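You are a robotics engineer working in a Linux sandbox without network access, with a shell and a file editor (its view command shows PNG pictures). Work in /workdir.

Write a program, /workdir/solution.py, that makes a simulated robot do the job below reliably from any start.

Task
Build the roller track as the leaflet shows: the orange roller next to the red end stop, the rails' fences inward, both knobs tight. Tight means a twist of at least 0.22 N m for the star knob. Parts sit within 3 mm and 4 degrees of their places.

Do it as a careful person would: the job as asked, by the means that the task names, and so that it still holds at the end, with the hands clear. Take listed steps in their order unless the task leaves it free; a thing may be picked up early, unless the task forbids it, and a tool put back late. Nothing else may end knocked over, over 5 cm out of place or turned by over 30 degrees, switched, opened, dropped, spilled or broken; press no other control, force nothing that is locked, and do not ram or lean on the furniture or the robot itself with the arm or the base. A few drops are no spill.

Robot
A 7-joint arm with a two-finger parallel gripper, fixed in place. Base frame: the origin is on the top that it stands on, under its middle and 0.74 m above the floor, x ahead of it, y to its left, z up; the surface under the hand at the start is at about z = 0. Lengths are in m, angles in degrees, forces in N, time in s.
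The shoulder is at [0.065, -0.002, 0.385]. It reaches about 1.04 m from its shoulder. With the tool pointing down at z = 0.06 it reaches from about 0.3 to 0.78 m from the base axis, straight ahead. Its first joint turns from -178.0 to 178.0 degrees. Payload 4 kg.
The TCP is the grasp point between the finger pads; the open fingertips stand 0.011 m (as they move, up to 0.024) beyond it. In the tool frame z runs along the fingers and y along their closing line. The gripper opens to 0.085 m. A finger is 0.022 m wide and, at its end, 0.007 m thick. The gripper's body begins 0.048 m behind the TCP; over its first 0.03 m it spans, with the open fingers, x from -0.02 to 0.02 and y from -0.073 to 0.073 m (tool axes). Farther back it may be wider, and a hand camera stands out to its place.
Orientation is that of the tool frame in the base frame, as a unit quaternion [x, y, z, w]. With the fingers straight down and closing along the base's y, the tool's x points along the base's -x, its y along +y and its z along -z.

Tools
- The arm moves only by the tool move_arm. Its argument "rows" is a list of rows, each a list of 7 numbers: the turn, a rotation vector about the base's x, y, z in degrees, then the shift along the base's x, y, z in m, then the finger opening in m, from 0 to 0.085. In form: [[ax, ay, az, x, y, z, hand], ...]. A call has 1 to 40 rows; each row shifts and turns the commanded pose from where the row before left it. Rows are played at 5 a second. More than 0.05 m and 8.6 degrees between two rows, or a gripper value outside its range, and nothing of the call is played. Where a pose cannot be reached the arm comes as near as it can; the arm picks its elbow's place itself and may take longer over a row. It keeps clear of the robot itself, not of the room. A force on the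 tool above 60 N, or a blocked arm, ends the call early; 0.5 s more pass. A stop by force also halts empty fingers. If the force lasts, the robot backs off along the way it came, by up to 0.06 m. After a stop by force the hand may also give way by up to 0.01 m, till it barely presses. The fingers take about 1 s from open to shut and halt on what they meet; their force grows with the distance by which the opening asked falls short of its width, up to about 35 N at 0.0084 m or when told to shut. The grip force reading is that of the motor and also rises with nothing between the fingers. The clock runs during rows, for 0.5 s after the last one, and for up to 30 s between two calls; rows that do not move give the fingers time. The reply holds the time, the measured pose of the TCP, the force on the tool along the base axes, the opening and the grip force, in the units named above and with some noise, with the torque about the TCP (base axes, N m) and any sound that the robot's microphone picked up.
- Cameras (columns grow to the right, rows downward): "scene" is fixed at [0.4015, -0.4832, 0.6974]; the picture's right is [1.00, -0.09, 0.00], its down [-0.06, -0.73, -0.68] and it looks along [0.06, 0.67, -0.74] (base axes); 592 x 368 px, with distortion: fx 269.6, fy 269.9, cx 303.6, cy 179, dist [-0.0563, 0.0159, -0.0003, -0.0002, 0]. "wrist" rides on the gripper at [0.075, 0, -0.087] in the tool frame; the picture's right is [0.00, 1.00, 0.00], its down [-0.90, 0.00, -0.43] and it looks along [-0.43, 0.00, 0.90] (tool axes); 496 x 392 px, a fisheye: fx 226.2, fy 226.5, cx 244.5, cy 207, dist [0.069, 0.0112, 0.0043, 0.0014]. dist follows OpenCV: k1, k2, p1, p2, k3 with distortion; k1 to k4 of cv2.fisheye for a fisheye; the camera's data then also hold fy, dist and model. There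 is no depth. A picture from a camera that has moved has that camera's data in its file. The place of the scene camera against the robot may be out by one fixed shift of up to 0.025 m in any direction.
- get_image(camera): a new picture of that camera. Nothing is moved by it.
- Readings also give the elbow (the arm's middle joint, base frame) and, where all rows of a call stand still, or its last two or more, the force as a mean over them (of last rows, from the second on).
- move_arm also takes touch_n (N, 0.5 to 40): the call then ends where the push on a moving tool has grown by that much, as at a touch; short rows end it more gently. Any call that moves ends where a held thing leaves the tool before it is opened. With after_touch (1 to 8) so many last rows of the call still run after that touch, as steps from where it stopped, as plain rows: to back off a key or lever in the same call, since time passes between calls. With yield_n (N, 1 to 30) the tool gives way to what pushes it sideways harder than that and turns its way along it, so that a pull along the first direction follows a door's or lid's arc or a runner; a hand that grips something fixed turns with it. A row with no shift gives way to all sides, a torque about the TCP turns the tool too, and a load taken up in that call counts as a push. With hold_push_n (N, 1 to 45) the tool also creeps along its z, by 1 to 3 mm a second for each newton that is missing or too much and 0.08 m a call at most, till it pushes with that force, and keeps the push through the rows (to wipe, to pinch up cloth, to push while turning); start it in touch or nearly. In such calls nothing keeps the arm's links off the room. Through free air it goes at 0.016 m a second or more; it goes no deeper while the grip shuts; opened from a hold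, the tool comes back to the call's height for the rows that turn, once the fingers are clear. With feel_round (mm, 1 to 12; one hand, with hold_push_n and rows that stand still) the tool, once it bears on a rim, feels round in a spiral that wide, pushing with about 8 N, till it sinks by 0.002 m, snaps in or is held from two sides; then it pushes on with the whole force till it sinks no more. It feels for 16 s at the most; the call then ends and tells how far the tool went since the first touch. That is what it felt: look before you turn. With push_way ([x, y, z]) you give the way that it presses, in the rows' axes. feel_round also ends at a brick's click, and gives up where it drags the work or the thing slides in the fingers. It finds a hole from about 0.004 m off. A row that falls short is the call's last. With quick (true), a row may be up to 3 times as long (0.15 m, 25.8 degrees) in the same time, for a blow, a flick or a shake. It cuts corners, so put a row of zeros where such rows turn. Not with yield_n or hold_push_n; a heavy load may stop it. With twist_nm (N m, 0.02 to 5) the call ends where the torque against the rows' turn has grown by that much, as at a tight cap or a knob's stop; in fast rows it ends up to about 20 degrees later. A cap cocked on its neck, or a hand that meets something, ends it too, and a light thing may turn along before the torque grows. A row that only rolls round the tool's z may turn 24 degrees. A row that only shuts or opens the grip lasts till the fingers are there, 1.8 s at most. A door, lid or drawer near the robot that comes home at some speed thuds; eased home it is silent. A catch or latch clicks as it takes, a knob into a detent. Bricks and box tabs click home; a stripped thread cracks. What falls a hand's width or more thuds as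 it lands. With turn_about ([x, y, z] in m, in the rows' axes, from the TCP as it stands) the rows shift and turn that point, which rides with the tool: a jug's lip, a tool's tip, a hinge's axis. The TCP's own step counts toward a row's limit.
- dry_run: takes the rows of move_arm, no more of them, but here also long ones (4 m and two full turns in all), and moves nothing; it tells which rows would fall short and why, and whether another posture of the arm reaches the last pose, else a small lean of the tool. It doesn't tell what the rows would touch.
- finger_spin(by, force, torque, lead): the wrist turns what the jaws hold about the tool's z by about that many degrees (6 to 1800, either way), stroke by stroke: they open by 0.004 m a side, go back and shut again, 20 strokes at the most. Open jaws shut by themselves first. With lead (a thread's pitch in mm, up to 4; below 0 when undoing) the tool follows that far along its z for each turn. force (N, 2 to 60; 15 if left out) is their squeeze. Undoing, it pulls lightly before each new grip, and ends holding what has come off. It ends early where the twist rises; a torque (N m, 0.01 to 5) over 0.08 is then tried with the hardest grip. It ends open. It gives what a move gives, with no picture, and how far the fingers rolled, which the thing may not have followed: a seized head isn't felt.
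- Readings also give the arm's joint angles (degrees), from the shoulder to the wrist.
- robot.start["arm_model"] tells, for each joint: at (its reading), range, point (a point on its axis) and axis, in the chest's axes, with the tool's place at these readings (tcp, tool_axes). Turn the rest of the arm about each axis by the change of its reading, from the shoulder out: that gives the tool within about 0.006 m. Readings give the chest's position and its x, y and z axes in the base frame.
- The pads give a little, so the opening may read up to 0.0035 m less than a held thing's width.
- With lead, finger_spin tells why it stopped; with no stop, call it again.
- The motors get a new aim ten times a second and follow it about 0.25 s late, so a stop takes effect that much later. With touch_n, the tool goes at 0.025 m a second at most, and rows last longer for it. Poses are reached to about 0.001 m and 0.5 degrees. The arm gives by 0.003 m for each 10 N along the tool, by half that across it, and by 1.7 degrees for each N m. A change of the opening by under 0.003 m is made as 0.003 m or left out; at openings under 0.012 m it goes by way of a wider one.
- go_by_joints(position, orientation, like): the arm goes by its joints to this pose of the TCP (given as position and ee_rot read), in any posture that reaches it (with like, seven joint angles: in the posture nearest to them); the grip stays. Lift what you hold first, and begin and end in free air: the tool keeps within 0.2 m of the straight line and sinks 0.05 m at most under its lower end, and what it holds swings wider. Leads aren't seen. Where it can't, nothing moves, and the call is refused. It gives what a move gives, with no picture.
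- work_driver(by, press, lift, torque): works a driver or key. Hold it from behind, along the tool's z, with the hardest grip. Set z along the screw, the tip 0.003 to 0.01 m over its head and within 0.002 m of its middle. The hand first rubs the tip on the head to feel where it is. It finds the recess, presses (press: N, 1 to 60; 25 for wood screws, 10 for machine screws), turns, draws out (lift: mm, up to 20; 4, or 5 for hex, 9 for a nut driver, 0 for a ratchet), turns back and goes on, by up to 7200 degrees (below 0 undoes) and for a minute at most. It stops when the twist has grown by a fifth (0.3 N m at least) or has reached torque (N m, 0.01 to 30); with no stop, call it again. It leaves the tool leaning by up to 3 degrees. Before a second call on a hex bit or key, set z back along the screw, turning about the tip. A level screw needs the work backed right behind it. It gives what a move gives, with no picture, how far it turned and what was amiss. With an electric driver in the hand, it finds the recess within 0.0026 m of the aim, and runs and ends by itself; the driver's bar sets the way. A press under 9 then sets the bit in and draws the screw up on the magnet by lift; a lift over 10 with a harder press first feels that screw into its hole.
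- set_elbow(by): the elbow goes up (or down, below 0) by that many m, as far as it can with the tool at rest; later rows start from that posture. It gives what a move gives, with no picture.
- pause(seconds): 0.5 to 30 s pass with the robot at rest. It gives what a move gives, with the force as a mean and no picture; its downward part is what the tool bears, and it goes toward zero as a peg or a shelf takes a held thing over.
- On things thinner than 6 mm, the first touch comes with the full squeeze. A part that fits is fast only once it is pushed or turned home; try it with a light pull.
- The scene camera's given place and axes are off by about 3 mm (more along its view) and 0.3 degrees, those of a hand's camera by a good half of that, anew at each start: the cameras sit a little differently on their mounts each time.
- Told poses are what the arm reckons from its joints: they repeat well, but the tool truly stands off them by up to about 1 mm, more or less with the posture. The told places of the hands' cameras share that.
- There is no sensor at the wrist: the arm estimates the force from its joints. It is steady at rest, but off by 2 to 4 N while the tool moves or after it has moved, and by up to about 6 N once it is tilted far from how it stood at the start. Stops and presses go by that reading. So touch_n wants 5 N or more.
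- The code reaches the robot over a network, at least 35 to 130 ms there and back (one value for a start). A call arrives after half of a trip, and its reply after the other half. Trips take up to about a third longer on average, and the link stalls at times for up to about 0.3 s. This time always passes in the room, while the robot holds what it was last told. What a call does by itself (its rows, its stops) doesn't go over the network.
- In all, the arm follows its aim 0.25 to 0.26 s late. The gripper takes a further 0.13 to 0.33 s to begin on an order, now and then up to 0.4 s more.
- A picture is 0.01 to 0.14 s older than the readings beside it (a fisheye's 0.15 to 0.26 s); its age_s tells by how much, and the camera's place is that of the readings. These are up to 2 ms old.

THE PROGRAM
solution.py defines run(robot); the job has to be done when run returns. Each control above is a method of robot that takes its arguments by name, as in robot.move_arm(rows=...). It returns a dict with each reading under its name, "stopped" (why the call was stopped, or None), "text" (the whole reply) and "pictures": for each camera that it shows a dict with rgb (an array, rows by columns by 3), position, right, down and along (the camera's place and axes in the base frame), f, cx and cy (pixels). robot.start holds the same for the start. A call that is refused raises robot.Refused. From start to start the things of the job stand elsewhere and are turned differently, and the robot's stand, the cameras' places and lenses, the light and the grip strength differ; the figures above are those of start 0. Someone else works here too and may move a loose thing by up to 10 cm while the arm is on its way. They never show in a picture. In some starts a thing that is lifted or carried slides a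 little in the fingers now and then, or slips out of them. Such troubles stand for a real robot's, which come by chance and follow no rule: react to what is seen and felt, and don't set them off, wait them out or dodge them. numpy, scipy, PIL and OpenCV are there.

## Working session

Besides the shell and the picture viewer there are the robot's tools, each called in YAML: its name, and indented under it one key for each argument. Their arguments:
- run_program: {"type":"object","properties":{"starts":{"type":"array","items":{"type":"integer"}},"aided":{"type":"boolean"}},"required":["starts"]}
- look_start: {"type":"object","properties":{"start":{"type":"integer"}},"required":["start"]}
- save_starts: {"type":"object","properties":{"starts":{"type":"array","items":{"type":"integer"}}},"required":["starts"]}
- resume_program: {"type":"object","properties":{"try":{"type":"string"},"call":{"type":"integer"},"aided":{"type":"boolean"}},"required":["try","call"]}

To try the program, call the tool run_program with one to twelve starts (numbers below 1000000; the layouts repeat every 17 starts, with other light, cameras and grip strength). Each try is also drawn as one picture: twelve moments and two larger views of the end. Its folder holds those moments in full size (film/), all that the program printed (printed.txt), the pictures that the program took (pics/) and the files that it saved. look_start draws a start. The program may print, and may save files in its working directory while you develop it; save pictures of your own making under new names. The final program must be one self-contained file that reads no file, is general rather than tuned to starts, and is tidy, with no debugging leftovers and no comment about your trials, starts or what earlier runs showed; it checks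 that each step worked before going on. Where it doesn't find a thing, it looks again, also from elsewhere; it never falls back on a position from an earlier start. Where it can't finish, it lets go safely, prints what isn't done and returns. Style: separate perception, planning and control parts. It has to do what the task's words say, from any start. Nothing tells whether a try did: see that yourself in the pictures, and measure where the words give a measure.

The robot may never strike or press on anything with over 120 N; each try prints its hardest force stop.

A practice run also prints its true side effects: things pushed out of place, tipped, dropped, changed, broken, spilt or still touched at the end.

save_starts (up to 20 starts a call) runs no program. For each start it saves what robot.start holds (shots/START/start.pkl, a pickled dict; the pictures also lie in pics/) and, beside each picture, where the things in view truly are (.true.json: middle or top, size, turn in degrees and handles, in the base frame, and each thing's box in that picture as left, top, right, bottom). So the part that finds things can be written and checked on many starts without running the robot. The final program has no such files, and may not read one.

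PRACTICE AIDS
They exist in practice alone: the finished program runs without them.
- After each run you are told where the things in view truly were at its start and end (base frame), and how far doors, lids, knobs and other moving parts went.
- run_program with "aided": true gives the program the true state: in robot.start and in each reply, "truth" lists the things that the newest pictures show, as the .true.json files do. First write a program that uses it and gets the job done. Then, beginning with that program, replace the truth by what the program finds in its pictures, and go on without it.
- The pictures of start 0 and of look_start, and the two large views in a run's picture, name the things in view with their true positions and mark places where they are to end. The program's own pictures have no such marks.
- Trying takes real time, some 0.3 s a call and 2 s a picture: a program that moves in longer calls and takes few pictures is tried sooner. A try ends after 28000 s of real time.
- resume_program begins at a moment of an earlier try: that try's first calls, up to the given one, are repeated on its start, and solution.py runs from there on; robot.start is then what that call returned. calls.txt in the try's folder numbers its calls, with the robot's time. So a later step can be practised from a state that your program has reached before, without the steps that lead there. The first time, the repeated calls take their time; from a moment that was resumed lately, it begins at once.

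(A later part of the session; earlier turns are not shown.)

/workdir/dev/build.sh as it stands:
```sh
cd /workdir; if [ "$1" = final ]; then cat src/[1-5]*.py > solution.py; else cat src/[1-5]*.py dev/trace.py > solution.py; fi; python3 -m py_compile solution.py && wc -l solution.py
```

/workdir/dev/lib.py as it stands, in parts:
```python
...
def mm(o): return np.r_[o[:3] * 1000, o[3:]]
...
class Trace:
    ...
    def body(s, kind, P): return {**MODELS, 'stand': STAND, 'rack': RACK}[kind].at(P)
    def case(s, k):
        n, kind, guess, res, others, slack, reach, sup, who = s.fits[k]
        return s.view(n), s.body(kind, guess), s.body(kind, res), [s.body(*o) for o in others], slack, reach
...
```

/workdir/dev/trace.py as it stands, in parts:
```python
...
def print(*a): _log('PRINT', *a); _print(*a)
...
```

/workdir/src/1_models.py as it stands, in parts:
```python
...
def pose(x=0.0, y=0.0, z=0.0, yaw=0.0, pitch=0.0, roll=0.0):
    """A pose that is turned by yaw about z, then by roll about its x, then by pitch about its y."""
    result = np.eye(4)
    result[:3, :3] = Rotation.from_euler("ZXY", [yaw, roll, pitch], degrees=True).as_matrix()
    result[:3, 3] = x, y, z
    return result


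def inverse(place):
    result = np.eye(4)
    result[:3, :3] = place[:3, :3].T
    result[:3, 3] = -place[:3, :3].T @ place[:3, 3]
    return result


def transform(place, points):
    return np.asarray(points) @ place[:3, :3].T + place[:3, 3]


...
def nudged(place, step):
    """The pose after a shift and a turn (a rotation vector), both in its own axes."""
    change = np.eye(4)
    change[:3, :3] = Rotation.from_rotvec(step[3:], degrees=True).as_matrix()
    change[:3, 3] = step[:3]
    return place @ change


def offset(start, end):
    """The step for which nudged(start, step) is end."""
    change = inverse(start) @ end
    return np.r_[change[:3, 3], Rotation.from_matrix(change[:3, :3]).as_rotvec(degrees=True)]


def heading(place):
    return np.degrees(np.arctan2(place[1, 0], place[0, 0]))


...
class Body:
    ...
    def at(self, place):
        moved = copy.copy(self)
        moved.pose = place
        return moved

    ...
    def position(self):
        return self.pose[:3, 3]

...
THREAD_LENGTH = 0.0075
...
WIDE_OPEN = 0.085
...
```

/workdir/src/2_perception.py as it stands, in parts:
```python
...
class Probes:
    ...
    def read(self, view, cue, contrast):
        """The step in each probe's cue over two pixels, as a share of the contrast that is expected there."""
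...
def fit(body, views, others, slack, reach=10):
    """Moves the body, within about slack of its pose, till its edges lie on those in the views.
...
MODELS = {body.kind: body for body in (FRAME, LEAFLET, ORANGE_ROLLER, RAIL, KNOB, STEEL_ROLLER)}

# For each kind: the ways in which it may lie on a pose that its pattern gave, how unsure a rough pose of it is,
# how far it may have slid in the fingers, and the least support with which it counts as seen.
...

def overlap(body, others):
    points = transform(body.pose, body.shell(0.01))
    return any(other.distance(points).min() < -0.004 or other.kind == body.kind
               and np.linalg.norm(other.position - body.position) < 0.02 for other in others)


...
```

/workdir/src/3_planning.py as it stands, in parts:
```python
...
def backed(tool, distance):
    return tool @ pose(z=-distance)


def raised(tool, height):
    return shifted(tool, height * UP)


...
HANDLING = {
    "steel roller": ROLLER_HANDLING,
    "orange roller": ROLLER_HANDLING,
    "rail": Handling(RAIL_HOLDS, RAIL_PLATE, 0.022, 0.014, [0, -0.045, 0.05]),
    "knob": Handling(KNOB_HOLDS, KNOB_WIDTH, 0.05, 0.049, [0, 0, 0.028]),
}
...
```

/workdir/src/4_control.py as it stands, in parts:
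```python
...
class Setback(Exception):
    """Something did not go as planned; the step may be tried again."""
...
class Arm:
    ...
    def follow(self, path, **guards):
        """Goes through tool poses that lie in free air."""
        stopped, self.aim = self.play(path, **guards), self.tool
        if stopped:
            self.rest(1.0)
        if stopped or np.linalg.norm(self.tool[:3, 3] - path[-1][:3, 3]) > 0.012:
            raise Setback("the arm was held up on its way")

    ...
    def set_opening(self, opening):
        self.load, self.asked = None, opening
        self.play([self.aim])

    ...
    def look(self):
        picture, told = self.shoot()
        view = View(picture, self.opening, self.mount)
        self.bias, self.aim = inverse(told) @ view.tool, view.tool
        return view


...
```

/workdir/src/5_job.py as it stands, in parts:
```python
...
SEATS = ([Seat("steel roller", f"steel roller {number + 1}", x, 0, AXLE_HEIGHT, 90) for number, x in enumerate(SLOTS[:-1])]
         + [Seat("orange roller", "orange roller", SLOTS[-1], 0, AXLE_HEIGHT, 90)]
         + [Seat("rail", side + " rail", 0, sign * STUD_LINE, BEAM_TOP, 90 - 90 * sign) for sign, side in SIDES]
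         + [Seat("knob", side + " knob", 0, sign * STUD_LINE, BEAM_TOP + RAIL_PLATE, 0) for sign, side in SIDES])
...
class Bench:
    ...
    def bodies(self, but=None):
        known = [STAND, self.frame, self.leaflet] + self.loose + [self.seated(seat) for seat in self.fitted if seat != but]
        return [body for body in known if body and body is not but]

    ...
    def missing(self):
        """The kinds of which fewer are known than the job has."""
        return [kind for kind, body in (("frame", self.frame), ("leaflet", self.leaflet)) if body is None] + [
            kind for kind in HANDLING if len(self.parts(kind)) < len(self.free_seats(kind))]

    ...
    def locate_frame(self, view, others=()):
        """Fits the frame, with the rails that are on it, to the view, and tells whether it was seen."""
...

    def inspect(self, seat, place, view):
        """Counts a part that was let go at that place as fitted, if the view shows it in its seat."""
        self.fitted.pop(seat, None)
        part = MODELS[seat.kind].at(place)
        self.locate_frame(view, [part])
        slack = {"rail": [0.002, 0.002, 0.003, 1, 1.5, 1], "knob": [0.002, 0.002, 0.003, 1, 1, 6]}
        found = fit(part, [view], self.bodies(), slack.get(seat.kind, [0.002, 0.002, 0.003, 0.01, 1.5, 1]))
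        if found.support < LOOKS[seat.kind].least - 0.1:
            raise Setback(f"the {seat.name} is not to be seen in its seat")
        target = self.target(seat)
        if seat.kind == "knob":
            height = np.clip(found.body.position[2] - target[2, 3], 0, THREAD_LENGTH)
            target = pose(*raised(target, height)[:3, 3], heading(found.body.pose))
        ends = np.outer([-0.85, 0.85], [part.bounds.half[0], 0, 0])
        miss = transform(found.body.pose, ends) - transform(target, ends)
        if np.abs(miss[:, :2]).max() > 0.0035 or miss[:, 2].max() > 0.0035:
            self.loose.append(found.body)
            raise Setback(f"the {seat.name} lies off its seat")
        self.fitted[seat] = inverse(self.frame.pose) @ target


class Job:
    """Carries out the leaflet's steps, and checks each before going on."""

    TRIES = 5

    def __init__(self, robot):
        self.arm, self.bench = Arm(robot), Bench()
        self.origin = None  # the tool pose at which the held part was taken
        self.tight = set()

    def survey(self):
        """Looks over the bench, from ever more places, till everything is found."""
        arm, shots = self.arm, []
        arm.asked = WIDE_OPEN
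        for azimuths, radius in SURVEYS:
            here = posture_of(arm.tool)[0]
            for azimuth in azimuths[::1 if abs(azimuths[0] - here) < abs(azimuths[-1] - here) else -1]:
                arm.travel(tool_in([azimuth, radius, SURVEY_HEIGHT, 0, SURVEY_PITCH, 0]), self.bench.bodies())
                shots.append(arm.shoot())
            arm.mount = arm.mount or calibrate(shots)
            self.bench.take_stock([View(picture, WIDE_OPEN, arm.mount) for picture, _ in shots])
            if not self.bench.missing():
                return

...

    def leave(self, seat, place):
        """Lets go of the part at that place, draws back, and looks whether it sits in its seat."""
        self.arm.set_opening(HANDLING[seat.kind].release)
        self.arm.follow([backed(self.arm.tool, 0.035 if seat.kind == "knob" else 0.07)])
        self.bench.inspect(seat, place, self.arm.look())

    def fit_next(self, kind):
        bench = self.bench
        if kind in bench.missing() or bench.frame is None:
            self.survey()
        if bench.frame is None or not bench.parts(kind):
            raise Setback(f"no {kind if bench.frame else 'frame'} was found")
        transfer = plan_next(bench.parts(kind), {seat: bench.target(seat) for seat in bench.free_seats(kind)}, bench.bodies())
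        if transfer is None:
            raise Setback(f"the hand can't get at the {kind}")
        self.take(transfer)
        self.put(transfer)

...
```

```bash
cd /workdir && cat > dev/v2.py <<'E'
from lib import *
for run,calls in (('014_start15',(108,111,147,167,187)),('014_start4',None)):
    t=Trace(run); last={}
    for n,tr in t.d['truth']:
        things = tr if isinstance(tr,list) else tr
        if calls and n in calls:
            print(n,[(x['name'],x['centre'],x.get('yaw'),x.get('size')) for x in (things['things'] if isinstance(things,dict) and 'things' in things else things) if 'rail' in x['name']])
print(t.d['truth'][5][1][0])
E
python3 dev/v2.py; sed -n '140,150p' runs/014_start4/trace.txt | sed 's/ J \[[^]]*\]//' | cut -c1-200; grep -n "stock" runs/014_start4/trace.txt | cut -c1-420; tail -1 runs/014*/trace.txt
```

```text
108 [('guide rail', [0.13, -0.305, 0.013], -43.0, [0.28, 0.038, 0.025]), ('guide rail', [0.031, -0.32, 0.013], -55.0, [0.28, 0.038, 0.025])]
111 [('guide rail', [0.13, -0.305, 0.013], -43.0, [0.28, 0.038, 0.025]), ('guide rail', [-0.057, -0.28, 0.013], -55.0, [0.28, 0.038, 0.025])]
147 [('guide rail', [0.13, -0.305, 0.013], -43.0, [0.28, 0.038, 0.025]), ('guide rail', [0.235, -0.093, 0.059], 45.0, [0.28, 0.038, 0.025])]
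167 [('guide rail', [0.13, -0.305, 0.013], -43.0, [0.28, 0.038, 0.025]), ('guide rail', [0.234, -0.093, 0.059], 45.0, [0.28, 0.038, 0.025])]
187 [('guide rail', [0.13, -0.305, 0.013], -43.0, [0.28, 0.038, 0.025]), ('guide rail', [0.234, -0.093, 0.059], 45.0, [0.28, 0.038, 0.025])]
{'name': 'steel roller', 'centre': [0.33, 0.737, 0.019], 'size': [0.03, 0.03, 0.182], 'yaw': -90.0, 'tilt': 90, 'foot_top_z': [0.004, 0.034]}
    fit160 v54 inspect.locate_frame frame s0.69 n408 moved [-0.27  0.14 -0.25 -0.08  0.17  0.04] at [330.3 300.2  -0.7] -90.2
    fit161 v54 leave.inspect orange roller s0.82 n189 moved [-0.13  0.58 -2.63  0.    1.59 -0.06] at [329.9 196.5  36.8] -0.2
#137 229.7 take.travel.follow 16  [0.3591, -0.0594, 0.1349] y15.5 p0.1 r0.0 F [-0.7, 0.7, -0.6] T [-0.15, -0.18, 0.19] g 0.022 0.2 miss [ 0.7 -0.2 -0.1  0.   0.1  0.3]
#138 230.8 take.look.shoot.rest 0  [0.3591, -0.0592, 0.1348] y15.5 p0.2 r0.0 F [-0.7, 0.7, -0.6] T [-0.14, -0.19, 0.2] g 0.022 0.0
    fit162 v55 confirm.refit rail s0.92 n201 moved [-1.12 -1.16  0.06  0.04 -0.03 -0.02] at [352.1 -39.9   0.1] 15.2
#140 232.0 take.follow 2  [0.3575, -0.0597, 0.0701] y15.1 p-0.1 r0.2 F [-0.6, -1.0, 0.7] T [0.19, -0.31, 0.17] g 0.022 0.0 miss [-0.2  0.8  0.1  0.2 -0.1 -0.2]
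#141 233.0 take.look.shoot.rest 0  [0.3577, -0.0599, 0.0706] y15.1 p-0.2 r0.1 F [-0.7, -0.4, 0.7] T [0.08, -0.3, 0.17] g 0.022 0.1
    fit163 v56 confirm.refit rail s0.09 n184 moved [-0.   -3.49 -0.01 -0.    0.   -0.75] at [353.1 -43.3   0.1] 14.5
PRINT Setback: the rail is not where it was seen
#143 234.2 let_go 2  [0.3575, -0.0603, 0.1303] y15.1 p-0.3 r-0.0 F [0.3, 0.0, 0.0] T [-0.05, -0.09, 0.08] g 0.022 0.0 miss [-0.2 -0.4 -0.3 -0.1 -0.1 -0. ]
#144 239.8 survey.travel.follow 25  [0.0918, -0.3786, 0.3203] y-85.1 p-15.2 r-0.1 F [1.0, 0.5, 1.7] T [-0.18, 0.04, 0.1] g 0.0851 0.0 miss [-1.3 -0.2  0.5 -0.2 -0.  -0.1]
11:    stock 15.2s [('frame', 0.329, 0.302, -0.0, -90), ('leaflet', 0.537, 0.347, 0.002, -15), ('orange roller', 0.33, 0.682, 0.018, 0), ('rail', 0.353, -0.038, 0.0, 15), ('rail', 0.328, 0.093, -0.0, -8), ('knob', 0.284, -0.137, -0.0, 9), ('steel roller', 0.329, 0.513, 0.017, 0), ('steel roller', 0.329, 0.569, 0.018, 0), ('steel roller', 0.33, 0.741, 0.019, 179), ('steel roller', 0.329, 0.625, 0.018, 0)] missing ['kn
22:    fit46 v11 take_stock.locate_frame frame s0.97 n676 moved [-0.02 -0.07 -0.14 -0.11  0.04 -0.  ] at [329.3 301.8  -0.5] -90.2
23:    stock 8.9s [('frame', 0.329, 0.302, -0.0, -90), ('leaflet', 0.537, 0.347, 0.002, -15), ('orange roller', 0.33, 0.682, 0.021, 0), ('rail', 0.353, -0.038, 0.0, 15), ('rail', 0.328, 0.093, -0.0, -8), ('knob', 0.284, -0.137, -0.0, 9), ('steel roller', 0.33, 0.739, 0.018, 0), ('steel roller', 0.329, 0.571, 0.018, 0), ('steel roller', 0.329, 0.515, 0.018, 0), ('steel roller', 0.33, 0.627, 0.018, 0)] missing ['knob']
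34:    fit85 v21 take_stock.locate_frame frame s0.97 n676 moved [ 0.    0.01  0.02 -0.13  0.05  0.  ] at [329.3 301.7  -0.5] -90.2
35:    stock 17.7s [('frame', 0.329, 0.302, -0.0, -90), ('leaflet', 0.537, 0.347, 0.002, -15), ('orange roller', 0.33, 0.682, 0.021, 0), ('rail', 0.353, -0.038, 0.0, 15), ('rail', 0.328, 0.093, -0.0, -8), ('knob', 0.284, -0.137, -0.0, 9), ('steel roller', 0.33, 0.739, 0.018, 0), ('steel roller', 0.329, 0.515, 0.018, 180), ('steel roller', 0.33, 0.627, 0.018, 0), ('steel roller', 0.329, 0.571, 0.018, 0)] missing ['kno
160:    fit164 v60 take_stock.locate_frame frame s0.87 n586 moved [-1.28 -0.62  0.62 -0.08  0.01  0.06] at [329.7 301.5  -0.1] -90.1
161:    stock 2.3s [('frame', 0.33, 0.302, -0.0, -90), ('leaflet', 0.537, 0.347, 0.002, -15), ('rail', 0.303, -0.024, 0.0, 14), ('rail', 0.328, 0.093, -0.0, -8), ('knob', 0.284, -0.137, -0.0, 7), ('steel roller', 0.33, 0.422, 0.038, 0), ('steel roller', 0.33, 0.366, 0.038, 0), ('steel roller', 0.33, 0.31, 0.038, 0), ('steel roller', 0.33, 0.254, 0.038, 0), ('orange roller', 0.329, 0.198, 0.038, 0)] missing ['knob']
172:    fit175 v65 take_stock.locate_frame frame s0.83 n600 moved [-0.03  0.03  0.1  -0.07  0.05 -0.01] at [329.7 301.5   0. ] -90.1
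173:    stock 5.5s [('frame', 0.33, 0.302, 0.0, -90), ('leaflet', 0.537, 0.347, 0.002, -15), ('rail', 0.303, -0.024, 0.0, 14), ('rail', 0.328, 0.093, -0.0, -8), ('knob', 0.284, -0.138, -0.0, 9), ('steel roller', 0.33, 0.422, 0.038, 0), ('steel roller', 0.33, 0.366, 0.038, 0), ('steel roller', 0.33, 0.31, 0.038, 0), ('steel roller', 0.33, 0.254, 0.038, 0), ('orange roller', 0.329, 0.198, 0.038, 0)] missing ['knob']
184:    fit192 v75 take_stock.locate_frame frame s0.83 n600 moved [-0.    0.    0.   -0.07  0.05  0.  ] at [329.7 301.5   0. ] -90.1
185:    stock 8.2s [('frame', 0.33, 0.302, 0.0, -90), ('leaflet', 0.537, 0.347, 0.002, -15), ('rail', 0.303, -0.024, 0.0, 14), ('rail', 0.328, 0.093, -0.0, -8), ('knob', 0.284, -0.137, -0.0, 7), ('steel roller', 0.33, 0.422, 0.038, 0), ('steel roller', 0.33, 0.366, 0.038, 0), ('steel roller', 0.33, 0.31, 0.038, 0), ('steel roller', 0.33, 0.254, 0.038, 0), ('orange roller', 0.329, 0.198, 0.038, 0)] missing ['knob']
265:    fit239 v100 take_stock.locate_frame frame s0.68 n663 moved [-0.61 -0.64  1.23 -0.12 -0.13 -0.12] at [329.3 301.2   1.7] -90.3
266:    stock 2.2s [('frame', 0.329, 0.301, 0.002, -90), ('leaflet', 0.537, 0.347, 0.002, -15), ('knob', 0.284, -0.137, -0.0, 8), ('knob', 0.151, -0.092, 0.0, 53), ('steel roller', 0.33, 0.421, 0.04, 0), ('steel roller', 0.33, 0.365, 0.04, 0), ('steel roller', 0.329, 0.309, 0.04, 0), ('steel roller', 0.329, 0.253, 0.04, 0), ('orange roller', 0.329, 0.197, 0.04, 0), ('rail', 0.227, 0.302, 0.048, 90), ('rail', 0.431, 0tail: option used in invalid context -- 1
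```

```bash
cd /workdir && cat > dev/v3.py <<'E'
from lib import *
SEATP={}
for run in ('014_start0','014_start4','014_start5','014_start15'):
    t=Trace(run)
    for k,f in enumerate(t.fits):
        if f[8][-1]!='inspect' : continue
        v,g,r,o,slack,reach=t.case(k); frame=[b for b in o if b.kind=='frame'][0]
        seat=min([s for s in SEATS if s.kind==g.kind],key=lambda s:np.linalg.norm((frame.pose@pose(s.x,s.y,s.z))[:3,3]-g.position))
        T=frame.pose@pose(seat.x,seat.y,seat.z,seat.yaw)
        if g.kind=='knob': T=pose(*T[:2,3],r.position[2],heading(r.pose))
        tight=[0.0007,0.0007,0.0007,0.2,0.2,0.3]
        a=fit(g.at(T),[v],o,tight,reach=4)
        out=[]
        for wrong in ([0,0,-.0035,0,1.8,0],[0,0,-.0035,0,-1.8,0],[0,0,-.007,0,0,0],[0,.004,0,0,0,0],[.004,0,0,0,0,0],[0,.056,0,0,0,0]):
            if 'roller' in g.kind and wrong[4]: wrong=[0,0,-.0064,0,wrong[4]*2.3,0]
            out.append(fit(g.at(nudged(T,np.array(wrong))),[v],o,tight,reach=4).support)
        print(run[4:],k,f'{g.kind:14s} free {f[7]:.2f} seated {a.support:.2f}',mm(offset(T,a.body.pose)),'wrong',np.array(out))
E
python3 dev/v3.py
```

```text
start0 27 steel roller   free 0.63 seated 0.62 [ 0.22 -0.41  0.46 -0.    0.1  -0.07] wrong [0.63 0.55 0.62 0.51 0.37 0.04]
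start0 34 steel roller   free 0.61 seated 0.56 [-0.31  0.64  0.29 -0.    0.06 -0.02] wrong [0.62 0.46 0.58 0.52 0.35 0.55]
start0 41 steel roller   free 0.59 seated 0.56 [-0.32  1.01  0.28  0.    0.08  0.3 ] wrong [0.58 0.41 0.5  0.51 0.35 0.52]
start0 48 steel roller   free 0.58 seated 0.57 [0.47 1.36 0.48 0.   0.11 0.37] wrong [0.57 0.46 0.55 0.54 0.55 0.57]
start0 55 orange roller  free 0.81 seated 0.80 [-0.23  0.27  0.11 -0.    0.09  0.07] wrong [0.72 0.57 0.69 0.83 0.5  0.48]
start0 62 rail           free 0.74 seated 0.69 [-0.32  0.22  0.58  0.16 -0.07 -0.06] wrong [0.49 0.51 0.45 0.62 0.57 0.  ]
start0 69 rail           free 0.91 seated 0.87 [-0.25  0.75  0.73  0.12 -0.04 -0.21] wrong [0.52 0.66 0.51 0.83 0.65 0.  ]
start0 76 knob           free 0.92 seated 0.89 [-1.5   0.35  0.48 -0.02 -0.04 -0.  ] wrong [0.28 0.81 0.28 0.87 0.23 0.06]
start0 78 knob           free 0.86 seated 0.86 [-1.39  0.71  0.5  -0.02 -0.03  0.01] wrong [0.68 0.78 0.25 0.86 0.21 0.  ]
start0 85 knob           free 0.80 seated 0.80 [ 0.23 -0.11 -0.06  0.01 -0.01 -0.01] wrong [0.65 0.78 0.39 0.81 0.81 0.01]
start0 87 knob           free 0.94 seated 0.92 [-1.44 -0.2   0.33  0.03 -0.04  0.  ] wrong [0.25 0.77 0.26 0.9  0.27 0.01]
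start4 133 steel roller   free 0.63 seated 0.57 [ 0.06 -0.29  0.74 -0.    0.11 -0.01] wrong [0.66 0.51 0.59 0.48 0.39 0.05]
start4 140 steel roller   free 0.65 seated 0.59 [-0.02 -0.34  0.31 -0.    0.1  -0.05] wrong [0.62 0.52 0.58 0.49 0.36 0.8 ]
start4 147 steel roller   free 0.61 seated 0.57 [0.12 1.55 0.38 0.   0.1  0.42] wrong [0.56 0.49 0.49 0.55 0.38 0.46]
start4 154 steel roller   free 0.61 seated 0.55 [-0.05  0.2   0.3   0.    0.08  0.32] wrong [0.61 0.5  0.54 0.52 0.4  0.49]
start4 161 orange roller  free 0.82 seated 0.82 [ 0.08  0.28  0.02 -0.    0.09  0.04] wrong [0.71 0.57 0.71 0.82 0.55 0.33]
start4 224 rail           free 0.80 seated 0.78 [ 0.52  0.01  0.99  0.16 -0.16 -0.13] wrong [0.55 0.55 0.53 0.72 0.67 0.  ]
start4 231 rail           free 0.85 seated 0.74 [-0.57 -0.08  0.4   0.19 -0.09 -0.24] wrong [0.6  0.54 0.51 0.77 0.58 0.  ]
start4 238 rail           free 0.85 seated 0.85 [ 0.57  0.11  0.37  0.1  -0.06 -0.01] wrong [0.47 0.67 0.49 0.82 0.78 0.02]
start4 255 knob           free 0.90 seated 0.88 [ 0.21 -0.21 -0.16  0.02  0.04 -0.01] wrong [0.84 0.8  0.22 0.19 0.8  0.  ]
start4 257 knob           free 0.74 seated 0.72 [-1.83 -0.55  0.68  0.03 -0.07  0.02] wrong [0.26 0.65 0.22 0.12 0.27 0.09]
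start4 264 knob           free 0.81 seated 0.80 [ 0.52 -0.34 -0.26  0.03  0.02  0.01] wrong [0.74 0.69 0.46 0.15 0.74 0.  ]
start4 266 knob           free 0.83 seated 0.82 [ 0.05  0.87 -0.12 -0.03  0.01  0.01] wrong [0.62 0.61 0.3  0.8  0.29 0.1 ]
start5 27 steel roller   free 0.59 seated 0.55 [ 0.98 -0.37  0.68 -0.    0.08 -0.03] wrong [0.63 0.54 0.59 0.52 0.55 0.05]
start5 34 steel roller   free 0.61 seated 0.54 [ 0.34  0.86  0.27 -0.    0.11  0.08] wrong [0.62 0.52 0.63 0.51 0.56 0.43]
start5 41 steel roller   free 0.59 seated 0.57 [-0.26  1.18  0.24  0.    0.1   0.41] wrong [0.53 0.38 0.46 0.53 0.34 0.46]
start5 48 steel roller   free 0.56 seated 0.57 [0.25 0.17 0.12 0.   0.11 0.37] wrong [0.6  0.42 0.55 0.5  0.45 0.5 ]
start5 55 orange roller  free 0.82 seated 0.82 [-0.14  0.25 -0.12  0.    0.07 -0.12] wrong [0.68 0.55 0.62 0.82 0.55 0.44]
start5 62 rail           free 0.87 seated 0.89 [-0.05 -0.12  1.05  0.18 -0.12 -0.  ] wrong [0.59 0.64 0.57 0.83 0.74 0.  ]
start5 69 rail           free 0.78 seated 0.80 [-0.51  0.11  0.51  0.1   0.    0.13] wrong [0.42 0.63 0.44 0.79 0.61 0.05]
start5 76 knob           free 0.53 seated 0.37 [-0.16 -0.31  0.07  0.06  0.    0.02] wrong [0.23 0.26 0.19 0.23 0.21 0.08]
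start15 31 steel roller   free 0.64 seated 0.57 [ 0.88 -0.5   0.83 -0.    0.1  -0.1 ] wrong [0.62 0.59 0.6  0.51 0.59 0.06]
start15 38 steel roller   free 0.64 seated 0.52 [1.06 0.29 0.35 0.   0.12 0.37] wrong [0.62 0.5  0.55 0.49 0.53 0.47]
start15 45 steel roller   free 0.57 seated 0.56 [-0.11  0.42  0.62 -0.    0.11  0.34] wrong [0.47 0.47 0.43 0.55 0.36 0.36]
start15 52 steel roller   free 0.44 seated 0.49 [ 0.44  0.94  0.62 -0.    0.09  0.51] wrong [0.43 0.4  0.41 0.44 0.41 0.34]
start15 59 orange roller  free 0.76 seated 0.75 [0.19 0.13 0.05 0.   0.1  0.06] wrong [0.65 0.59 0.62 0.75 0.54 0.13]
start15 79 rail           free 0.89 seated 0.81 [ 0.83 -0.11  1.25  0.17 -0.05  0.18] wrong [0.74 0.72 0.72 0.63 0.74 0.  ]
start15 86 rail           free 0.90 seated 0.76 [-0.46  0.03  1.02  0.16 -0.08  0.12] wrong [0.6  0.58 0.55 0.71 0.56 0.  ]
start15 93 rail           free 0.88 seated 0.82 [-0.29  0.04  0.88  0.16 -0.09 -0.08] wrong [0.84 0.6  0.8  0.82 0.63 0.  ]
start15 100 rail           free 0.78 seated 0.79 [-0.16  0.55  1.09  0.12 -0.08 -0.02] wrong [0.48 0.53 0.44 0.76 0.57 0.  ]
```

```bash
cd /workdir && python3 - <<'E'
import re
p='src/5_job.py'; s=open(p).read()
a=s.index("    def inspect(self, seat, place, view):"); b=s.index("class Job:")
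s=s[:a]+'''    def inspect(self, seat, place, view):
        """The part at about that place as the view shows it (None: not seen). If it sits in the seat, it counts as fitted."""
        self.fitted.pop(seat, None)
        part = MODELS[seat.kind].at(place)
        self.locate_frame(view, [part])
        found = fit(part, [view], self.bodies(), LOOKS[seat.kind].settled)
        if found.support < 0.4:
            return None
        target = self.target(seat)
        if seat.kind == "knob":
            height = np.clip(found.body.position[2] - target[2, 3], 0, THREAD_LENGTH)
            target = pose(*raised(target, height)[:3, 3], heading(found.body.pose))
        ends = np.outer([-0.8, 0.8], [part.bounds.half[0], 0, 0])
        miss = transform(found.body.pose, ends) - transform(target, ends)
        if np.abs(miss[:, :2]).max() < 0.004 and miss[:, 2].max() < 0.005:
            self.fitted[seat] = inverse(self.frame.pose) @ target
        return found.body


'''+s[b:]
a=s.index("    def leave(self, seat, place):"); b=s.index("    def fit_next")
s=s[:a]+'''    def leave(self, seat, place):
        """Lets go of the part at that place, draws back, and looks whether it sits in its seat."""
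        arm, bench = self.arm, self.bench
        arm.set_opening(HANDLING[seat.kind].release)
        arm.follow([backed(arm.tool, 0.04)])
        arm.asked = WIDE_OPEN
        for distance in (0.015, 0.025, 0.02):
            arm.follow([backed(arm.tool, distance)])
            found = bench.inspect(seat, place, arm.look())
            if seat in bench.fitted:
                return
        bench.loose += [found] if found else []
        raise Setback(f"the {seat.name} is not to be seen in its seat")

'''+s[b:]
s=s.replace('''    def survey(self):
        """Looks over the bench, from ever more places, till everything is found."""''','''    def survey(self, kind):
        """Looks over the bench, from ever more places, till the frame, the leaflet and all of that kind are found."""''')
s=s.replace("            if not self.bench.missing():\n                return","            if not {\"frame\", \"leaflet\", kind} & set(self.bench.missing()):\n                return")
s=s.replace("            self.survey()","            self.survey(kind)")
open(p,'w').write(s)
p='src/2_perception.py'; s=open(p).read()
a=s.index("# For each kind: the ways in which it may lie"); b=s.index("def overlap")
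s=s[:a]+'''# For each kind: the ways in which it may lie on a pose that its pattern gave; how unsure a rough pose of it is, how far
# it may have slid in the fingers, and how far it may have settled when let go; the least support that counts as seen.
Looks = namedtuple("Looks", "lies rough slid settled least")
ROLLER_LOOKS = Looks([pose(z=0.018)], [0.005, 0.005, 0.002, 0.01, 0.3, 3], [0.005, 0.0004, 0.003, 0.01, 3, 0.4],
                     [0.002, 0.002, 0.002, 0.01, 0.7, 1], 0.5)
LOOKS = {
    "frame": Looks([pose()], [0.006, 0.006, 0.001, 0.1, 0.1, 2], None, None, 0.55),
    "leaflet": Looks([pose()], [0.005, 0.008, 0.001, 0.1, 0.1, 1.5], None, None, 0.6),
    "steel roller": ROLLER_LOOKS,
    "orange roller": ROLLER_LOOKS,
    "rail": Looks([pose(yaw=yaw) @ pose(y=0.004) for yaw in (0, 180)], [0.006, 0.006, 0.0007, 0.1, 0.1, 2],
                  [0.005, 0.0004, 0.003, 0.5, 3, 0.4], [0.002, 0.002, 0.002, 0.5, 0.7, 1], 0.65),
    "knob": Looks([pose(yaw=yaw) for yaw in (0, 20, 40)], [0.004, 0.004, 0.0007, 0.1, 0.1, 8],
                  [0.002, 0.0004, 0.002, 0.5, 2, 1], [0.002, 0.002, 0.003, 1, 1, 6], 0.65),
}


'''+s[b:]
open(p,'w').write(s)
E
sh dev/build.sh
```

```text
1539 solution.py
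```

run_program:
  starts: [103,104,105,108,109,110,111,112,113,114,115,116]
  aided: true

```text
start 103: the program ran to its end; ended at 629 s after 358 calls; force stops 0; side effects: none; picture: runs/015_start103/film.png
truly, at the start (base frame, m): steel roller middle [0.28, 0.587, 0.019], turned -90.0 degrees; steel roller middle [0.28, 0.363, 0.019], turned -90.0 degrees; steel roller middle [0.28, 0.475, 0.019], turned -90.0 degrees; steel roller middle [0.28, 0.419, 0.019], turned -90.0 degrees; brake roller middle [0.28, 0.531, 0.019], turned -90.0 degrees; guide rail middle [0.298, -0.07, 0.013], turned 2.0 degrees; guide rail middle [0.3, -0.156, 0.013], turned -1.0 degrees; star knob middle [0.26, -0.322, 0.02], turned 6.0 degrees; star knob middle [0.531, -0.177, 0.02], turned 26.0 degrees; leaflet middle [0.528, 0.236, 0.133], turned -88.0 degrees; track frame middle [0.28, 0.15, 0.039], turned -90.0 degrees
truly, at the end (base frame, m): steel roller middle [0.28, 0.158, 0.038], turned -90.0 degrees; steel roller middle [0.28, 0.271, 0.038], turned -90.0 degrees; steel roller middle [0.279, 0.103, 0.038], turned -90.0 degrees; steel roller middle [0.281, 0.214, 0.038], turned -90.0 degrees; brake roller middle [0.28, 0.047, 0.038], turned -90.0 degrees; guide rail middle [0.379, 0.149, 0.059], turned -90.0 degrees; guide rail middle [0.181, 0.151, 0.059], turned 90.0 degrees; star knob middle [0.383, 0.15, 0.068], turned 75.0 degrees; star knob middle [0.177, 0.15, 0.068], turned 102.0 degrees; leaflet middle [0.528, 0.236, 0.133], turned -88.0 degrees; track frame middle [0.28, 0.15, 0.039], turned -90.0 degrees
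Setback: the knob does not get tight
The roller track is built.

start 104: the program ran to its end; ended at 597 s after 311 calls; force stops 0; side effects: none; picture: runs/015_start104/film.png
truly, at the start (base frame, m): steel roller middle [0.28, 0.687, 0.019], turned -90.0 degrees; steel roller middle [0.28, 0.463, 0.019], turned -90.0 degrees; steel roller middle [0.28, 0.575, 0.019], turned -90.0 degrees; steel roller middle [0.28, 0.519, 0.019], turned -90.0 degrees; brake roller middle [0.28, 0.631, 0.019], turned -90.0 degrees; guide rail middle [0.372, 0.046, 0.013], turned -3.0 degrees; guide rail middle [0.298, -0.024, 0.013], turned 1.0 degrees; star knob middle [0.274, -0.17, 0.02], turned -96.0 degrees; star knob middle [0.468, -0.126, 0.02], turned -19.0 degrees; track frame middle [0.28, 0.25, 0.039], turned -90.0 degrees
truly, at the end (base frame, m): steel roller middle [0.28, 0.202, 0.038], turned -90.0 degrees; steel roller middle [0.281, 0.37, 0.038], turned -90.0 degrees; steel roller middle [0.28, 0.258, 0.038], turned -90.0 degrees; steel roller middle [0.28, 0.315, 0.038], turned -90.0 degrees; brake roller middle [0.28, 0.146, 0.038], turned -90.0 degrees; guide rail middle [0.182, 0.251, 0.059], turned 90.0 degrees; guide rail middle [0.379, 0.249, 0.059], turned -90.0 degrees; star knob middle [0.383, 0.25, 0.068], turned -24.0 degrees; star knob middle [0.177, 0.25, 0.068], turned 52.0 degrees; track frame middle [0.28, 0.25, 0.039], turned -90.0 degrees; leaflet middle [0.582, 0.389, 0.133], turned -80.0 degrees
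Setback: the knob does not get tight
The roller track is built.

start 105: the program crashed; ended at 759 s after 478 calls; force stops 0; side effects: none; picture: runs/015_start105/film.png
truly, at the start (base frame, m): steel roller middle [0.33, 0.637, 0.019], turned -90.0 degrees; steel roller middle [0.33, 0.413, 0.019], turned -90.0 degrees; steel roller middle [0.33, 0.525, 0.019], turned -90.0 degrees; steel roller middle [0.33, 0.469, 0.019], turned -90.0 degrees; brake roller middle [0.33, 0.581, 0.019], turned -90.0 degrees; guide rail middle [0.374, 0.005, 0.013], turned 3.0 degrees; guide rail middle [0.281, -0.093, 0.013], turned -8.0 degrees; star knob middle [0.145, -0.219, 0.02], turned -29.0 degrees; star knob middle [0.328, -0.179, 0.02], turned -169.0 degrees; leaflet middle [0.623, 0.285, 0.133], turned -87.0 degrees; track frame middle [0.33, 0.2, 0.039], turned -90.0 degrees
truly, at the end (base frame, m): steel roller middle [0.33, 0.207, 0.038], turned -90.0 degrees; steel roller middle [0.33, 0.319, 0.038], turned -90.0 degrees; steel roller middle [0.33, 0.152, 0.038], turned -90.0 degrees; steel roller middle [0.33, 0.265, 0.038], turned -90.0 degrees; brake roller middle [0.33, 0.096, 0.038], turned -90.0 degrees; guide rail middle [0.231, 0.2, 0.059], turned 90.0 degrees; guide rail middle [0.429, 0.2, 0.059], turned -90.0 degrees; star knob middle [0.227, 0.2, 0.068], turned 91.0 degrees; star knob middle [0.328, -0.179, 0.02], turned -169.0 degrees; track frame middle [0.33, 0.2, 0.039], turned -90.0 degrees; leaflet middle [0.623, 0.285, 0.133], turned -87.0 degrees
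Setback: the knob does not get tight
Setback: the knob does not get tight
Setback: the knob does not get tight
Setback: the right knob is not to be seen in its seat
Traceback (most recent call last):
  File "solution.py", line 1535, in run
    try: _run(_Robot(robot))
         ~~~~^^^^^^^^^^^^^^^
  File "solution.py", line 1485, in run
    job.build()
    ~~~~~~~~~^^
  File "solution.py", line 1478, in build
    self.insist(self.tighten, knob)
    ~~~~~~~~~~~^^^^^^^^^^^^^^^^^^^^
  File "solution.py", line 1463, in insist
    return step(*arguments)
  File "solution.py", line 1433, in tighten
    screwer = Screwer(arm, strokes, bench.seated(seat), home[2])
                                    ~~~~~~~~~~~~^^^^^^
  File "solution.py", line 1259, in seated
    return MODELS[seat.kind].at(self.frame.pose @ self.fitted[seat])
                                                  ~~~~~~~~~~~^^^^^^
KeyError: Seat(kind='knob', name='right knob', x=0, y=-0.102, z=0.049, yaw=0)

start 108: the program ran to its end; ended at 700 s after 392 calls; force stops 0; side effects: none; picture: runs/015_start108/film.png
truly, at the start (base frame, m): steel roller middle [0.33, 0.337, 0.019], turned -90.0 degrees; steel roller middle [0.33, 0.113, 0.019], turned -90.0 degrees; steel roller middle [0.33, 0.225, 0.019], turned -90.0 degrees; steel roller middle [0.33, 0.169, 0.019], turned -90.0 degrees; brake roller middle [0.33, 0.281, 0.019], turned -90.0 degrees; guide rail middle [0.357, -0.313, 0.013], turned 9.0 degrees; guide rail middle [0.314, -0.392, 0.013], turned 0.0 degrees; star knob middle [0.215, -0.563, 0.02], turned -128.0 degrees; star knob middle [0.359, -0.48, 0.02], turned -173.0 degrees; leaflet middle [0.645, -0.202, 0.133], turned -86.0 degrees; track frame middle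 [0.33, -0.1, 0.039], turned -90.0 degrees
truly, at the end (base frame, m): steel roller middle [0.33, -0.092, 0.038], turned -90.0 degrees; steel roller middle [0.33, 0.019, 0.038], turned -90.0 degrees; steel roller middle [0.33, -0.147, 0.038], turned -90.0 degrees; steel roller middle [0.331, -0.037, 0.038], turned -90.0 degrees; brake roller middle [0.33, -0.204, 0.038], turned -90.0 degrees; guide rail middle [0.429, -0.101, 0.059], turned -90.0 degrees; guide rail middle [0.231, -0.1, 0.059], turned 90.0 degrees; star knob middle [0.227, -0.1, 0.068], turned -103.0 degrees; star knob middle [0.433, -0.1, 0.068], turned -150.0 degrees; track frame middle [0.33, -0.1, 0.039], turned -90.0 degrees; leaflet middle [0.645, -0.202, 0.133], turned -86.0 degrees
Setback: the knob does not get tight
The roller track is built.

start 109: the program ran to its end; ended at 649 s after 359 calls; force stops 0; side effects: none; picture: runs/015_start109/film.png
truly, at the start (base frame, m): steel roller middle [0.33, 0.537, 0.019], turned -90.0 degrees; steel roller middle [0.33, 0.313, 0.019], turned -90.0 degrees; steel roller middle [0.33, 0.425, 0.019], turned -90.0 degrees; steel roller middle [0.33, 0.369, 0.019], turned -90.0 degrees; brake roller middle [0.33, 0.481, 0.019], turned -90.0 degrees; guide rail middle [0.322, -0.114, 0.013], turned 7.0 degrees; guide rail middle [0.377, -0.223, 0.013], turned 17.0 degrees; star knob middle [0.189, -0.304, 0.02], turned -11.0 degrees; star knob middle [0.315, -0.33, 0.02], turned -94.0 degrees; leaflet middle [0.62, 0.179, 0.133], turned -79.0 degrees; track frame middle [0.33, 0.1, 0.039], turned -90.0 degrees
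truly, at the end (base frame, m): steel roller middle [0.33, 0.108, 0.038], turned -90.0 degrees; steel roller middle [0.33, 0.219, 0.038], turned -90.0 degrees; steel roller middle [0.33, 0.052, 0.038], turned -90.0 degrees; steel roller middle [0.33, 0.165, 0.038], turned -90.0 degrees; brake roller middle [0.329, -0.003, 0.038], turned -90.0 degrees; guide rail middle [0.429, 0.1, 0.059], turned -90.0 degrees; guide rail middle [0.231, 0.101, 0.059], turned 90.0 degrees; star knob middle [0.433, 0.1, 0.068], turned 73.0 degrees; star knob middle [0.227, 0.1, 0.068], turned -36.0 degrees; track frame middle [0.33, 0.1, 0.039], turned -90.0 degrees; leaflet middle [0.62, 0.179, 0.133], turned -79.0 degrees
Setback: the knob slipped out of the fingers
The roller track is built.

start 110: the program ran to its end; ended at 614 s after 330 calls; force stops 0; side effects: none; picture: runs/015_start110/film.png
truly, at the start (base frame, m): steel roller middle [0.33, 0.737, 0.019], turned -90.0 degrees; steel roller middle [0.33, 0.513, 0.019], turned -90.0 degrees; steel roller middle [0.33, 0.625, 0.019], turned -90.0 degrees; steel roller middle [0.33, 0.569, 0.019], turned -90.0 degrees; brake roller middle [0.33, 0.681, 0.019], turned -90.0 degrees; guide rail middle [0.333, 0.096, 0.013], turned -5.0 degrees; guide rail middle [0.294, -0.033, 0.013], turned 3.0 degrees; star knob middle [0.256, -0.191, 0.02], turned -147.0 degrees; star knob middle [0.393, -0.116, 0.02], turned 37.0 degrees; track frame middle [0.33, 0.3, 0.039], turned -90.0 degrees; leaflet middle [0.594, 0.246, 0.133], turned -92.0 degrees
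truly, at the end (base frame, m): steel roller middle [0.33, 0.308, 0.038], turned -90.0 degrees; steel roller middle [0.331, 0.419, 0.038], turned -90.0 degrees; steel roller middle [0.331, 0.252, 0.038], turned -90.0 degrees; steel roller middle [0.33, 0.364, 0.038], turned -90.0 degrees; brake roller middle [0.33, 0.196, 0.038], turned -90.0 degrees; guide rail middle [0.231, 0.3, 0.059], turned 90.0 degrees; guide rail middle [0.429, 0.299, 0.059], turned -90.0 degrees; star knob middle [0.433, 0.3, 0.068], turned -93.0 degrees; star knob middle [0.227, 0.3, 0.068], turned 108.0 degrees; leaflet middle [0.594, 0.246, 0.133], turned -92.0 degrees; track frame middle [0.33, 0.3, 0.039], turned -90.0 degrees
Setback: the knob does not get tight
Setback: the knob does not get tight
The roller track is built.

start 111: the program crashed; ended at 993 s after 575 calls; force stops 0; side effects: none; picture: runs/015_start111/film.png
truly, at the start (base frame, m): steel roller middle [0.33, 0.587, 0.019], turned -90.0 degrees; steel roller middle [0.33, 0.363, 0.019], turned -90.0 degrees; steel roller middle [0.33, 0.475, 0.019], turned -90.0 degrees; steel roller middle [0.33, 0.419, 0.019], turned -90.0 degrees; brake roller middle [0.33, 0.531, 0.019], turned -90.0 degrees; guide rail middle [0.299, -0.07, 0.013], turned 10.0 degrees; guide rail middle [0.393, -0.187, 0.013], turned -14.0 degrees; star knob middle [0.153, -0.342, 0.02], turned 101.0 degrees; star knob middle [0.36, -0.35, 0.02], turned 175.0 degrees; leaflet middle [0.649, 0.141, 0.133], turned -82.0 degrees; track frame middle [0.33, 0.15, 0.039], turned -90.0 degrees
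truly, at the end (base frame, m): steel roller middle [0.329, 0.102, 0.038], turned -90.0 degrees; steel roller middle [0.33, 0.27, 0.038], turned -90.0 degrees; steel roller middle [0.33, 0.159, 0.038], turned -90.0 degrees; steel roller middle [0.33, 0.214, 0.038], turned -90.0 degrees; brake roller middle [0.328, 0.047, 0.038], turned -90.0 degrees; guide rail middle [0.229, 0.152, 0.059], turned 90.0 degrees; guide rail middle [0.429, 0.149, 0.059], turned -90.0 degrees; star knob middle [0.432, 0.15, 0.068], turned -166.0 degrees; star knob middle [0.226, 0.151, 0.068], turned -85.0 degrees; track frame middle [0.329, 0.151, 0.039], turned -90.0 degrees; leaflet middle [0.649, 0.141, 0.133], turned -82.0 degrees
Setback: the knob does not get tight
Setback: the frame is not where it was seen
Setback: the frame is not where it was seen
Setback: the knob does not sit in the fingers as it should
Setback: the knob does not get tight
Setback: the knob does not get tight
Setback: the left knob is not to be seen in its seat
Traceback (most recent call last):
  File "solution.py", line 1535, in run
    try: _run(_Robot(robot))
         ~~~~^^^^^^^^^^^^^^^
  File "solution.py", line 1485, in run
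    job.build()
    ~~~~~~~~~^^
  File "solution.py", line 1478, in build
    self.insist(self.tighten, knob)
    ~~~~~~~~~~~^^^^^^^^^^^^^^^^^^^^
  File "solution.py", line 1463, in insist
    return step(*arguments)
  File "solution.py", line 1433, in tighten
    screwer = Screwer(arm, strokes, bench.seated(seat), home[2])
                                    ~~~~~~~~~~~~^^^^^^
  File "solution.py", line 1259, in seated
    return MODELS[seat.kind].at(self.frame.pose @ self.fitted[seat])
                                                  ~~~~~~~~~~~^^^^^^
KeyError: Seat(kind='knob', name='left knob', x=0, y=0.102, z=0.049, yaw=0)

start 112: the program ran to its end; ended at 629 s after 350 calls; force stops 0; side effects: none; picture: runs/015_start112/film.png
truly, at the start (base frame, m): steel roller middle [0.33, 0.637, 0.019], turned -90.0 degrees; steel roller middle [0.33, 0.413, 0.019], turned -90.0 degrees; steel roller middle [0.33, 0.525, 0.019], turned -90.0 degrees; steel roller middle [0.33, 0.469, 0.019], turned -90.0 degrees; brake roller middle [0.33, 0.581, 0.019], turned -90.0 degrees; guide rail middle [0.276, -0.036, 0.013], turned -1.0 degrees; guide rail middle [0.349, -0.099, 0.013], turned -2.0 degrees; star knob middle [0.282, -0.17, 0.02], turned -129.0 degrees; star knob middle [0.525, -0.212, 0.02], turned -48.0 degrees; track frame middle [0.33, 0.2, 0.039], turned -90.0 degrees; leaflet middle [0.628, 0.257, 0.133], turned -96.0 degrees
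truly, at the end (base frame, m): steel roller middle [0.329, 0.207, 0.038], turned -90.0 degrees; steel roller middle [0.329, 0.319, 0.038], turned -90.0 degrees; steel roller middle [0.33, 0.152, 0.038], turned -90.0 degrees; steel roller middle [0.33, 0.263, 0.038], turned -90.0 degrees; brake roller middle [0.33, 0.097, 0.038], turned -90.0 degrees; guide rail middle [0.428, 0.201, 0.059], turned -90.0 degrees; guide rail middle [0.231, 0.201, 0.059], turned 90.0 degrees; star knob middle [0.433, 0.2, 0.068], turned -109.0 degrees; star knob middle [0.227, 0.2, 0.068], turned 40.0 degrees; track frame middle [0.33, 0.2, 0.039], turned -90.0 degrees; leaflet middle [0.628, 0.257, 0.133], turned -96.0 degrees
Setback: the knob does not get tight
The roller track is built.

start 113: the program ran to its end; ended at 675 s after 383 calls; force stops 0; side effects: none; picture: runs/015_start113/film.png
truly, at the start (base frame, m): steel roller middle [0.33, 0.537, 0.019], turned -90.0 degrees; steel roller middle [0.33, 0.313, 0.019], turned -90.0 degrees; steel roller middle [0.33, 0.425, 0.019], turned -90.0 degrees; steel roller middle [0.33, 0.369, 0.019], turned -90.0 degrees; brake roller middle [0.33, 0.481, 0.019], turned -90.0 degrees; guide rail middle [0.304, -0.129, 0.013], turned -179.0 degrees; guide rail middle [0.415, -0.205, 0.013], turned -6.0 degrees; star knob middle [0.203, -0.228, 0.02], turned 177.0 degrees; star knob middle [0.306, -0.353, 0.02], turned 79.0 degrees; leaflet middle [0.634, 0.097, 0.133], turned -94.0 degrees; track frame middle [0.33, 0.1, 0.039], turned -90.0 degrees
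truly, at the end (base frame, m): steel roller middle [0.331, 0.107, 0.038], turned -90.0 degrees; steel roller middle [0.331, 0.22, 0.038], turned -90.0 degrees; steel roller middle [0.331, 0.051, 0.038], turned -90.0 degrees; steel roller middle [0.33, 0.163, 0.038], turned -90.0 degrees; brake roller middle [0.33, -0.003, 0.038], turned -90.0 degrees; guide rail middle [0.43, 0.1, 0.059], turned -90.0 degrees; guide rail middle [0.231, 0.1, 0.059], turned 90.0 degrees; star knob middle [0.433, 0.1, 0.068], turned -118.0 degrees; star knob middle [0.227, 0.1, 0.068], turned 147.0 degrees; track frame middle [0.33, 0.1, 0.039], turned -90.0 degrees; leaflet middle [0.634, 0.097, 0.133], turned -94.0 degrees
Setback: the knob does not sit in the fingers as it should
Setback: the knob does not get tight
The roller track is built.

start 114: the program ran to its end; ended at 727 s after 421 calls; force stops 0; side effects: track rail0 is still touched; picture: runs/015_start114/film.png
truly, at the start (base frame, m): steel roller middle [0.28, 0.587, 0.019], turned -90.0 degrees; steel roller middle [0.28, 0.363, 0.019], turned -90.0 degrees; steel roller middle [0.28, 0.475, 0.019], turned -90.0 degrees; steel roller middle [0.28, 0.419, 0.019], turned -90.0 degrees; brake roller middle [0.28, 0.531, 0.019], turned -90.0 degrees; guide rail middle [0.23, -0.099, 0.013], turned 1.0 degrees; guide rail middle [0.27, -0.165, 0.013], turned 3.0 degrees; star knob middle [0.229, -0.311, 0.02], turned 85.0 degrees; star knob middle [0.434, -0.236, 0.02], turned 19.0 degrees
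truly, at the end (base frame, m): steel roller middle [0.281, 0.101, 0.038], turned -90.0 degrees; steel roller middle [0.28, 0.27, 0.038], turned -90.0 degrees; steel roller middle [0.281, 0.157, 0.038], turned -90.0 degrees; steel roller middle [0.28, 0.214, 0.038], turned -90.0 degrees; brake roller middle [0.281, 0.046, 0.038], turned -90.0 degrees; guide rail middle [0.245, -0.1, 0.063], turned 0.0 degrees; guide rail middle [0.181, 0.151, 0.059], turned 90.0 degrees; star knob middle [0.229, -0.311, 0.02], turned 85.0 degrees; star knob middle [0.434, -0.236, 0.02], turned 19.0 degrees
Setback: the rail does not sit in the fingers as it should
Setback: the rail is not where it was seen
Setback: no rail was found
Setback: the rail is not where it was seen
Setback: the rail is not where it was seen
Setback: the rail is not where it was seen
Setback: no rail was found
Stopped: no rail was found
Not done: left rail not fitted, right knob not fitted, left knob not fitted

start 115: the program ran to its end; ended at 629 s after 332 calls; force stops 0; side effects: none; picture: runs/015_start115/film.png
truly, at the start (base frame, m): steel roller middle [0.33, 0.637, 0.019], turned -90.0 degrees; steel roller middle [0.33, 0.413, 0.019], turned -90.0 degrees; steel roller middle [0.33, 0.525, 0.019], turned -90.0 degrees; steel roller middle [0.33, 0.469, 0.019], turned -90.0 degrees; brake roller middle [0.33, 0.581, 0.019], turned -90.0 degrees; guide rail middle [0.293, 0.003, 0.013], turned -3.0 degrees; guide rail middle [0.26, -0.117, 0.013], turned -13.0 degrees; star knob middle [0.249, -0.235, 0.02], turned 174.0 degrees; star knob middle [0.312, -0.22, 0.02], turned 110.0 degrees
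truly, at the end (base frame, m): steel roller middle [0.329, 0.153, 0.038], turned -90.0 degrees; steel roller middle [0.33, 0.321, 0.038], turned -90.0 degrees; steel roller middle [0.33, 0.208, 0.038], turned -90.0 degrees; steel roller middle [0.33, 0.265, 0.038], turned -90.0 degrees; brake roller middle [0.329, 0.097, 0.038], turned -90.0 degrees; guide rail middle [0.428, 0.2, 0.059], turned -90.0 degrees; guide rail middle [0.23, 0.201, 0.059], turned 89.0 degrees; star knob middle [0.227, 0.201, 0.068], turned -86.0 degrees; star knob middle [0.433, 0.2, 0.068], turned -165.0 degrees; leaflet middle [0.581, 0.273, 0.133], turned -95.0 degrees; track frame middle [0.33, 0.2, 0.039], turned -90.0 degrees
Setback: the knob does not get tight
The roller track is built.

start 116: the program ran to its end; ended at 553 s after 293 calls; force stops 0; side effects: none; picture: runs/015_start116/film.png
truly, at the start (base frame, m): steel roller middle [0.33, 0.737, 0.019], turned -90.0 degrees; steel roller middle [0.33, 0.513, 0.019], turned -90.0 degrees; steel roller middle [0.33, 0.625, 0.019], turned -90.0 degrees; steel roller middle [0.33, 0.569, 0.019], turned -90.0 degrees; brake roller middle [0.33, 0.681, 0.019], turned -90.0 degrees; guide rail middle [0.29, 0.108, 0.013], turned 2.0 degrees; guide rail middle [0.424, -0.028, 0.013], turned -27.0 degrees; star knob middle [0.288, -0.17, 0.02], turned -59.0 degrees; star knob middle [0.423, -0.155, 0.02], turned -138.0 degrees; track frame middle [0.33, 0.3, 0.039], turned -90.0 degrees
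truly, at the end (base frame, m): steel roller middle [0.33, 0.308, 0.038], turned -90.0 degrees; steel roller middle [0.33, 0.421, 0.038], turned -90.0 degrees; steel roller middle [0.33, 0.251, 0.038], turned -90.0 degrees; steel roller middle [0.329, 0.364, 0.038], turned -90.0 degrees; brake roller middle [0.331, 0.197, 0.038], turned -90.0 degrees; guide rail middle [0.429, 0.299, 0.059], turned -90.0 degrees; guide rail middle [0.231, 0.301, 0.059], turned 90.0 degrees; star knob middle [0.433, 0.3, 0.068], turned 38.0 degrees; star knob middle [0.227, 0.3, 0.068], turned -57.0 degrees; track frame middle [0.33, 0.3, 0.039], turned -90.0 degrees; leaflet middle [0.635, 0.377, 0.133], turned -85.0 degrees
The roller track is built.
```

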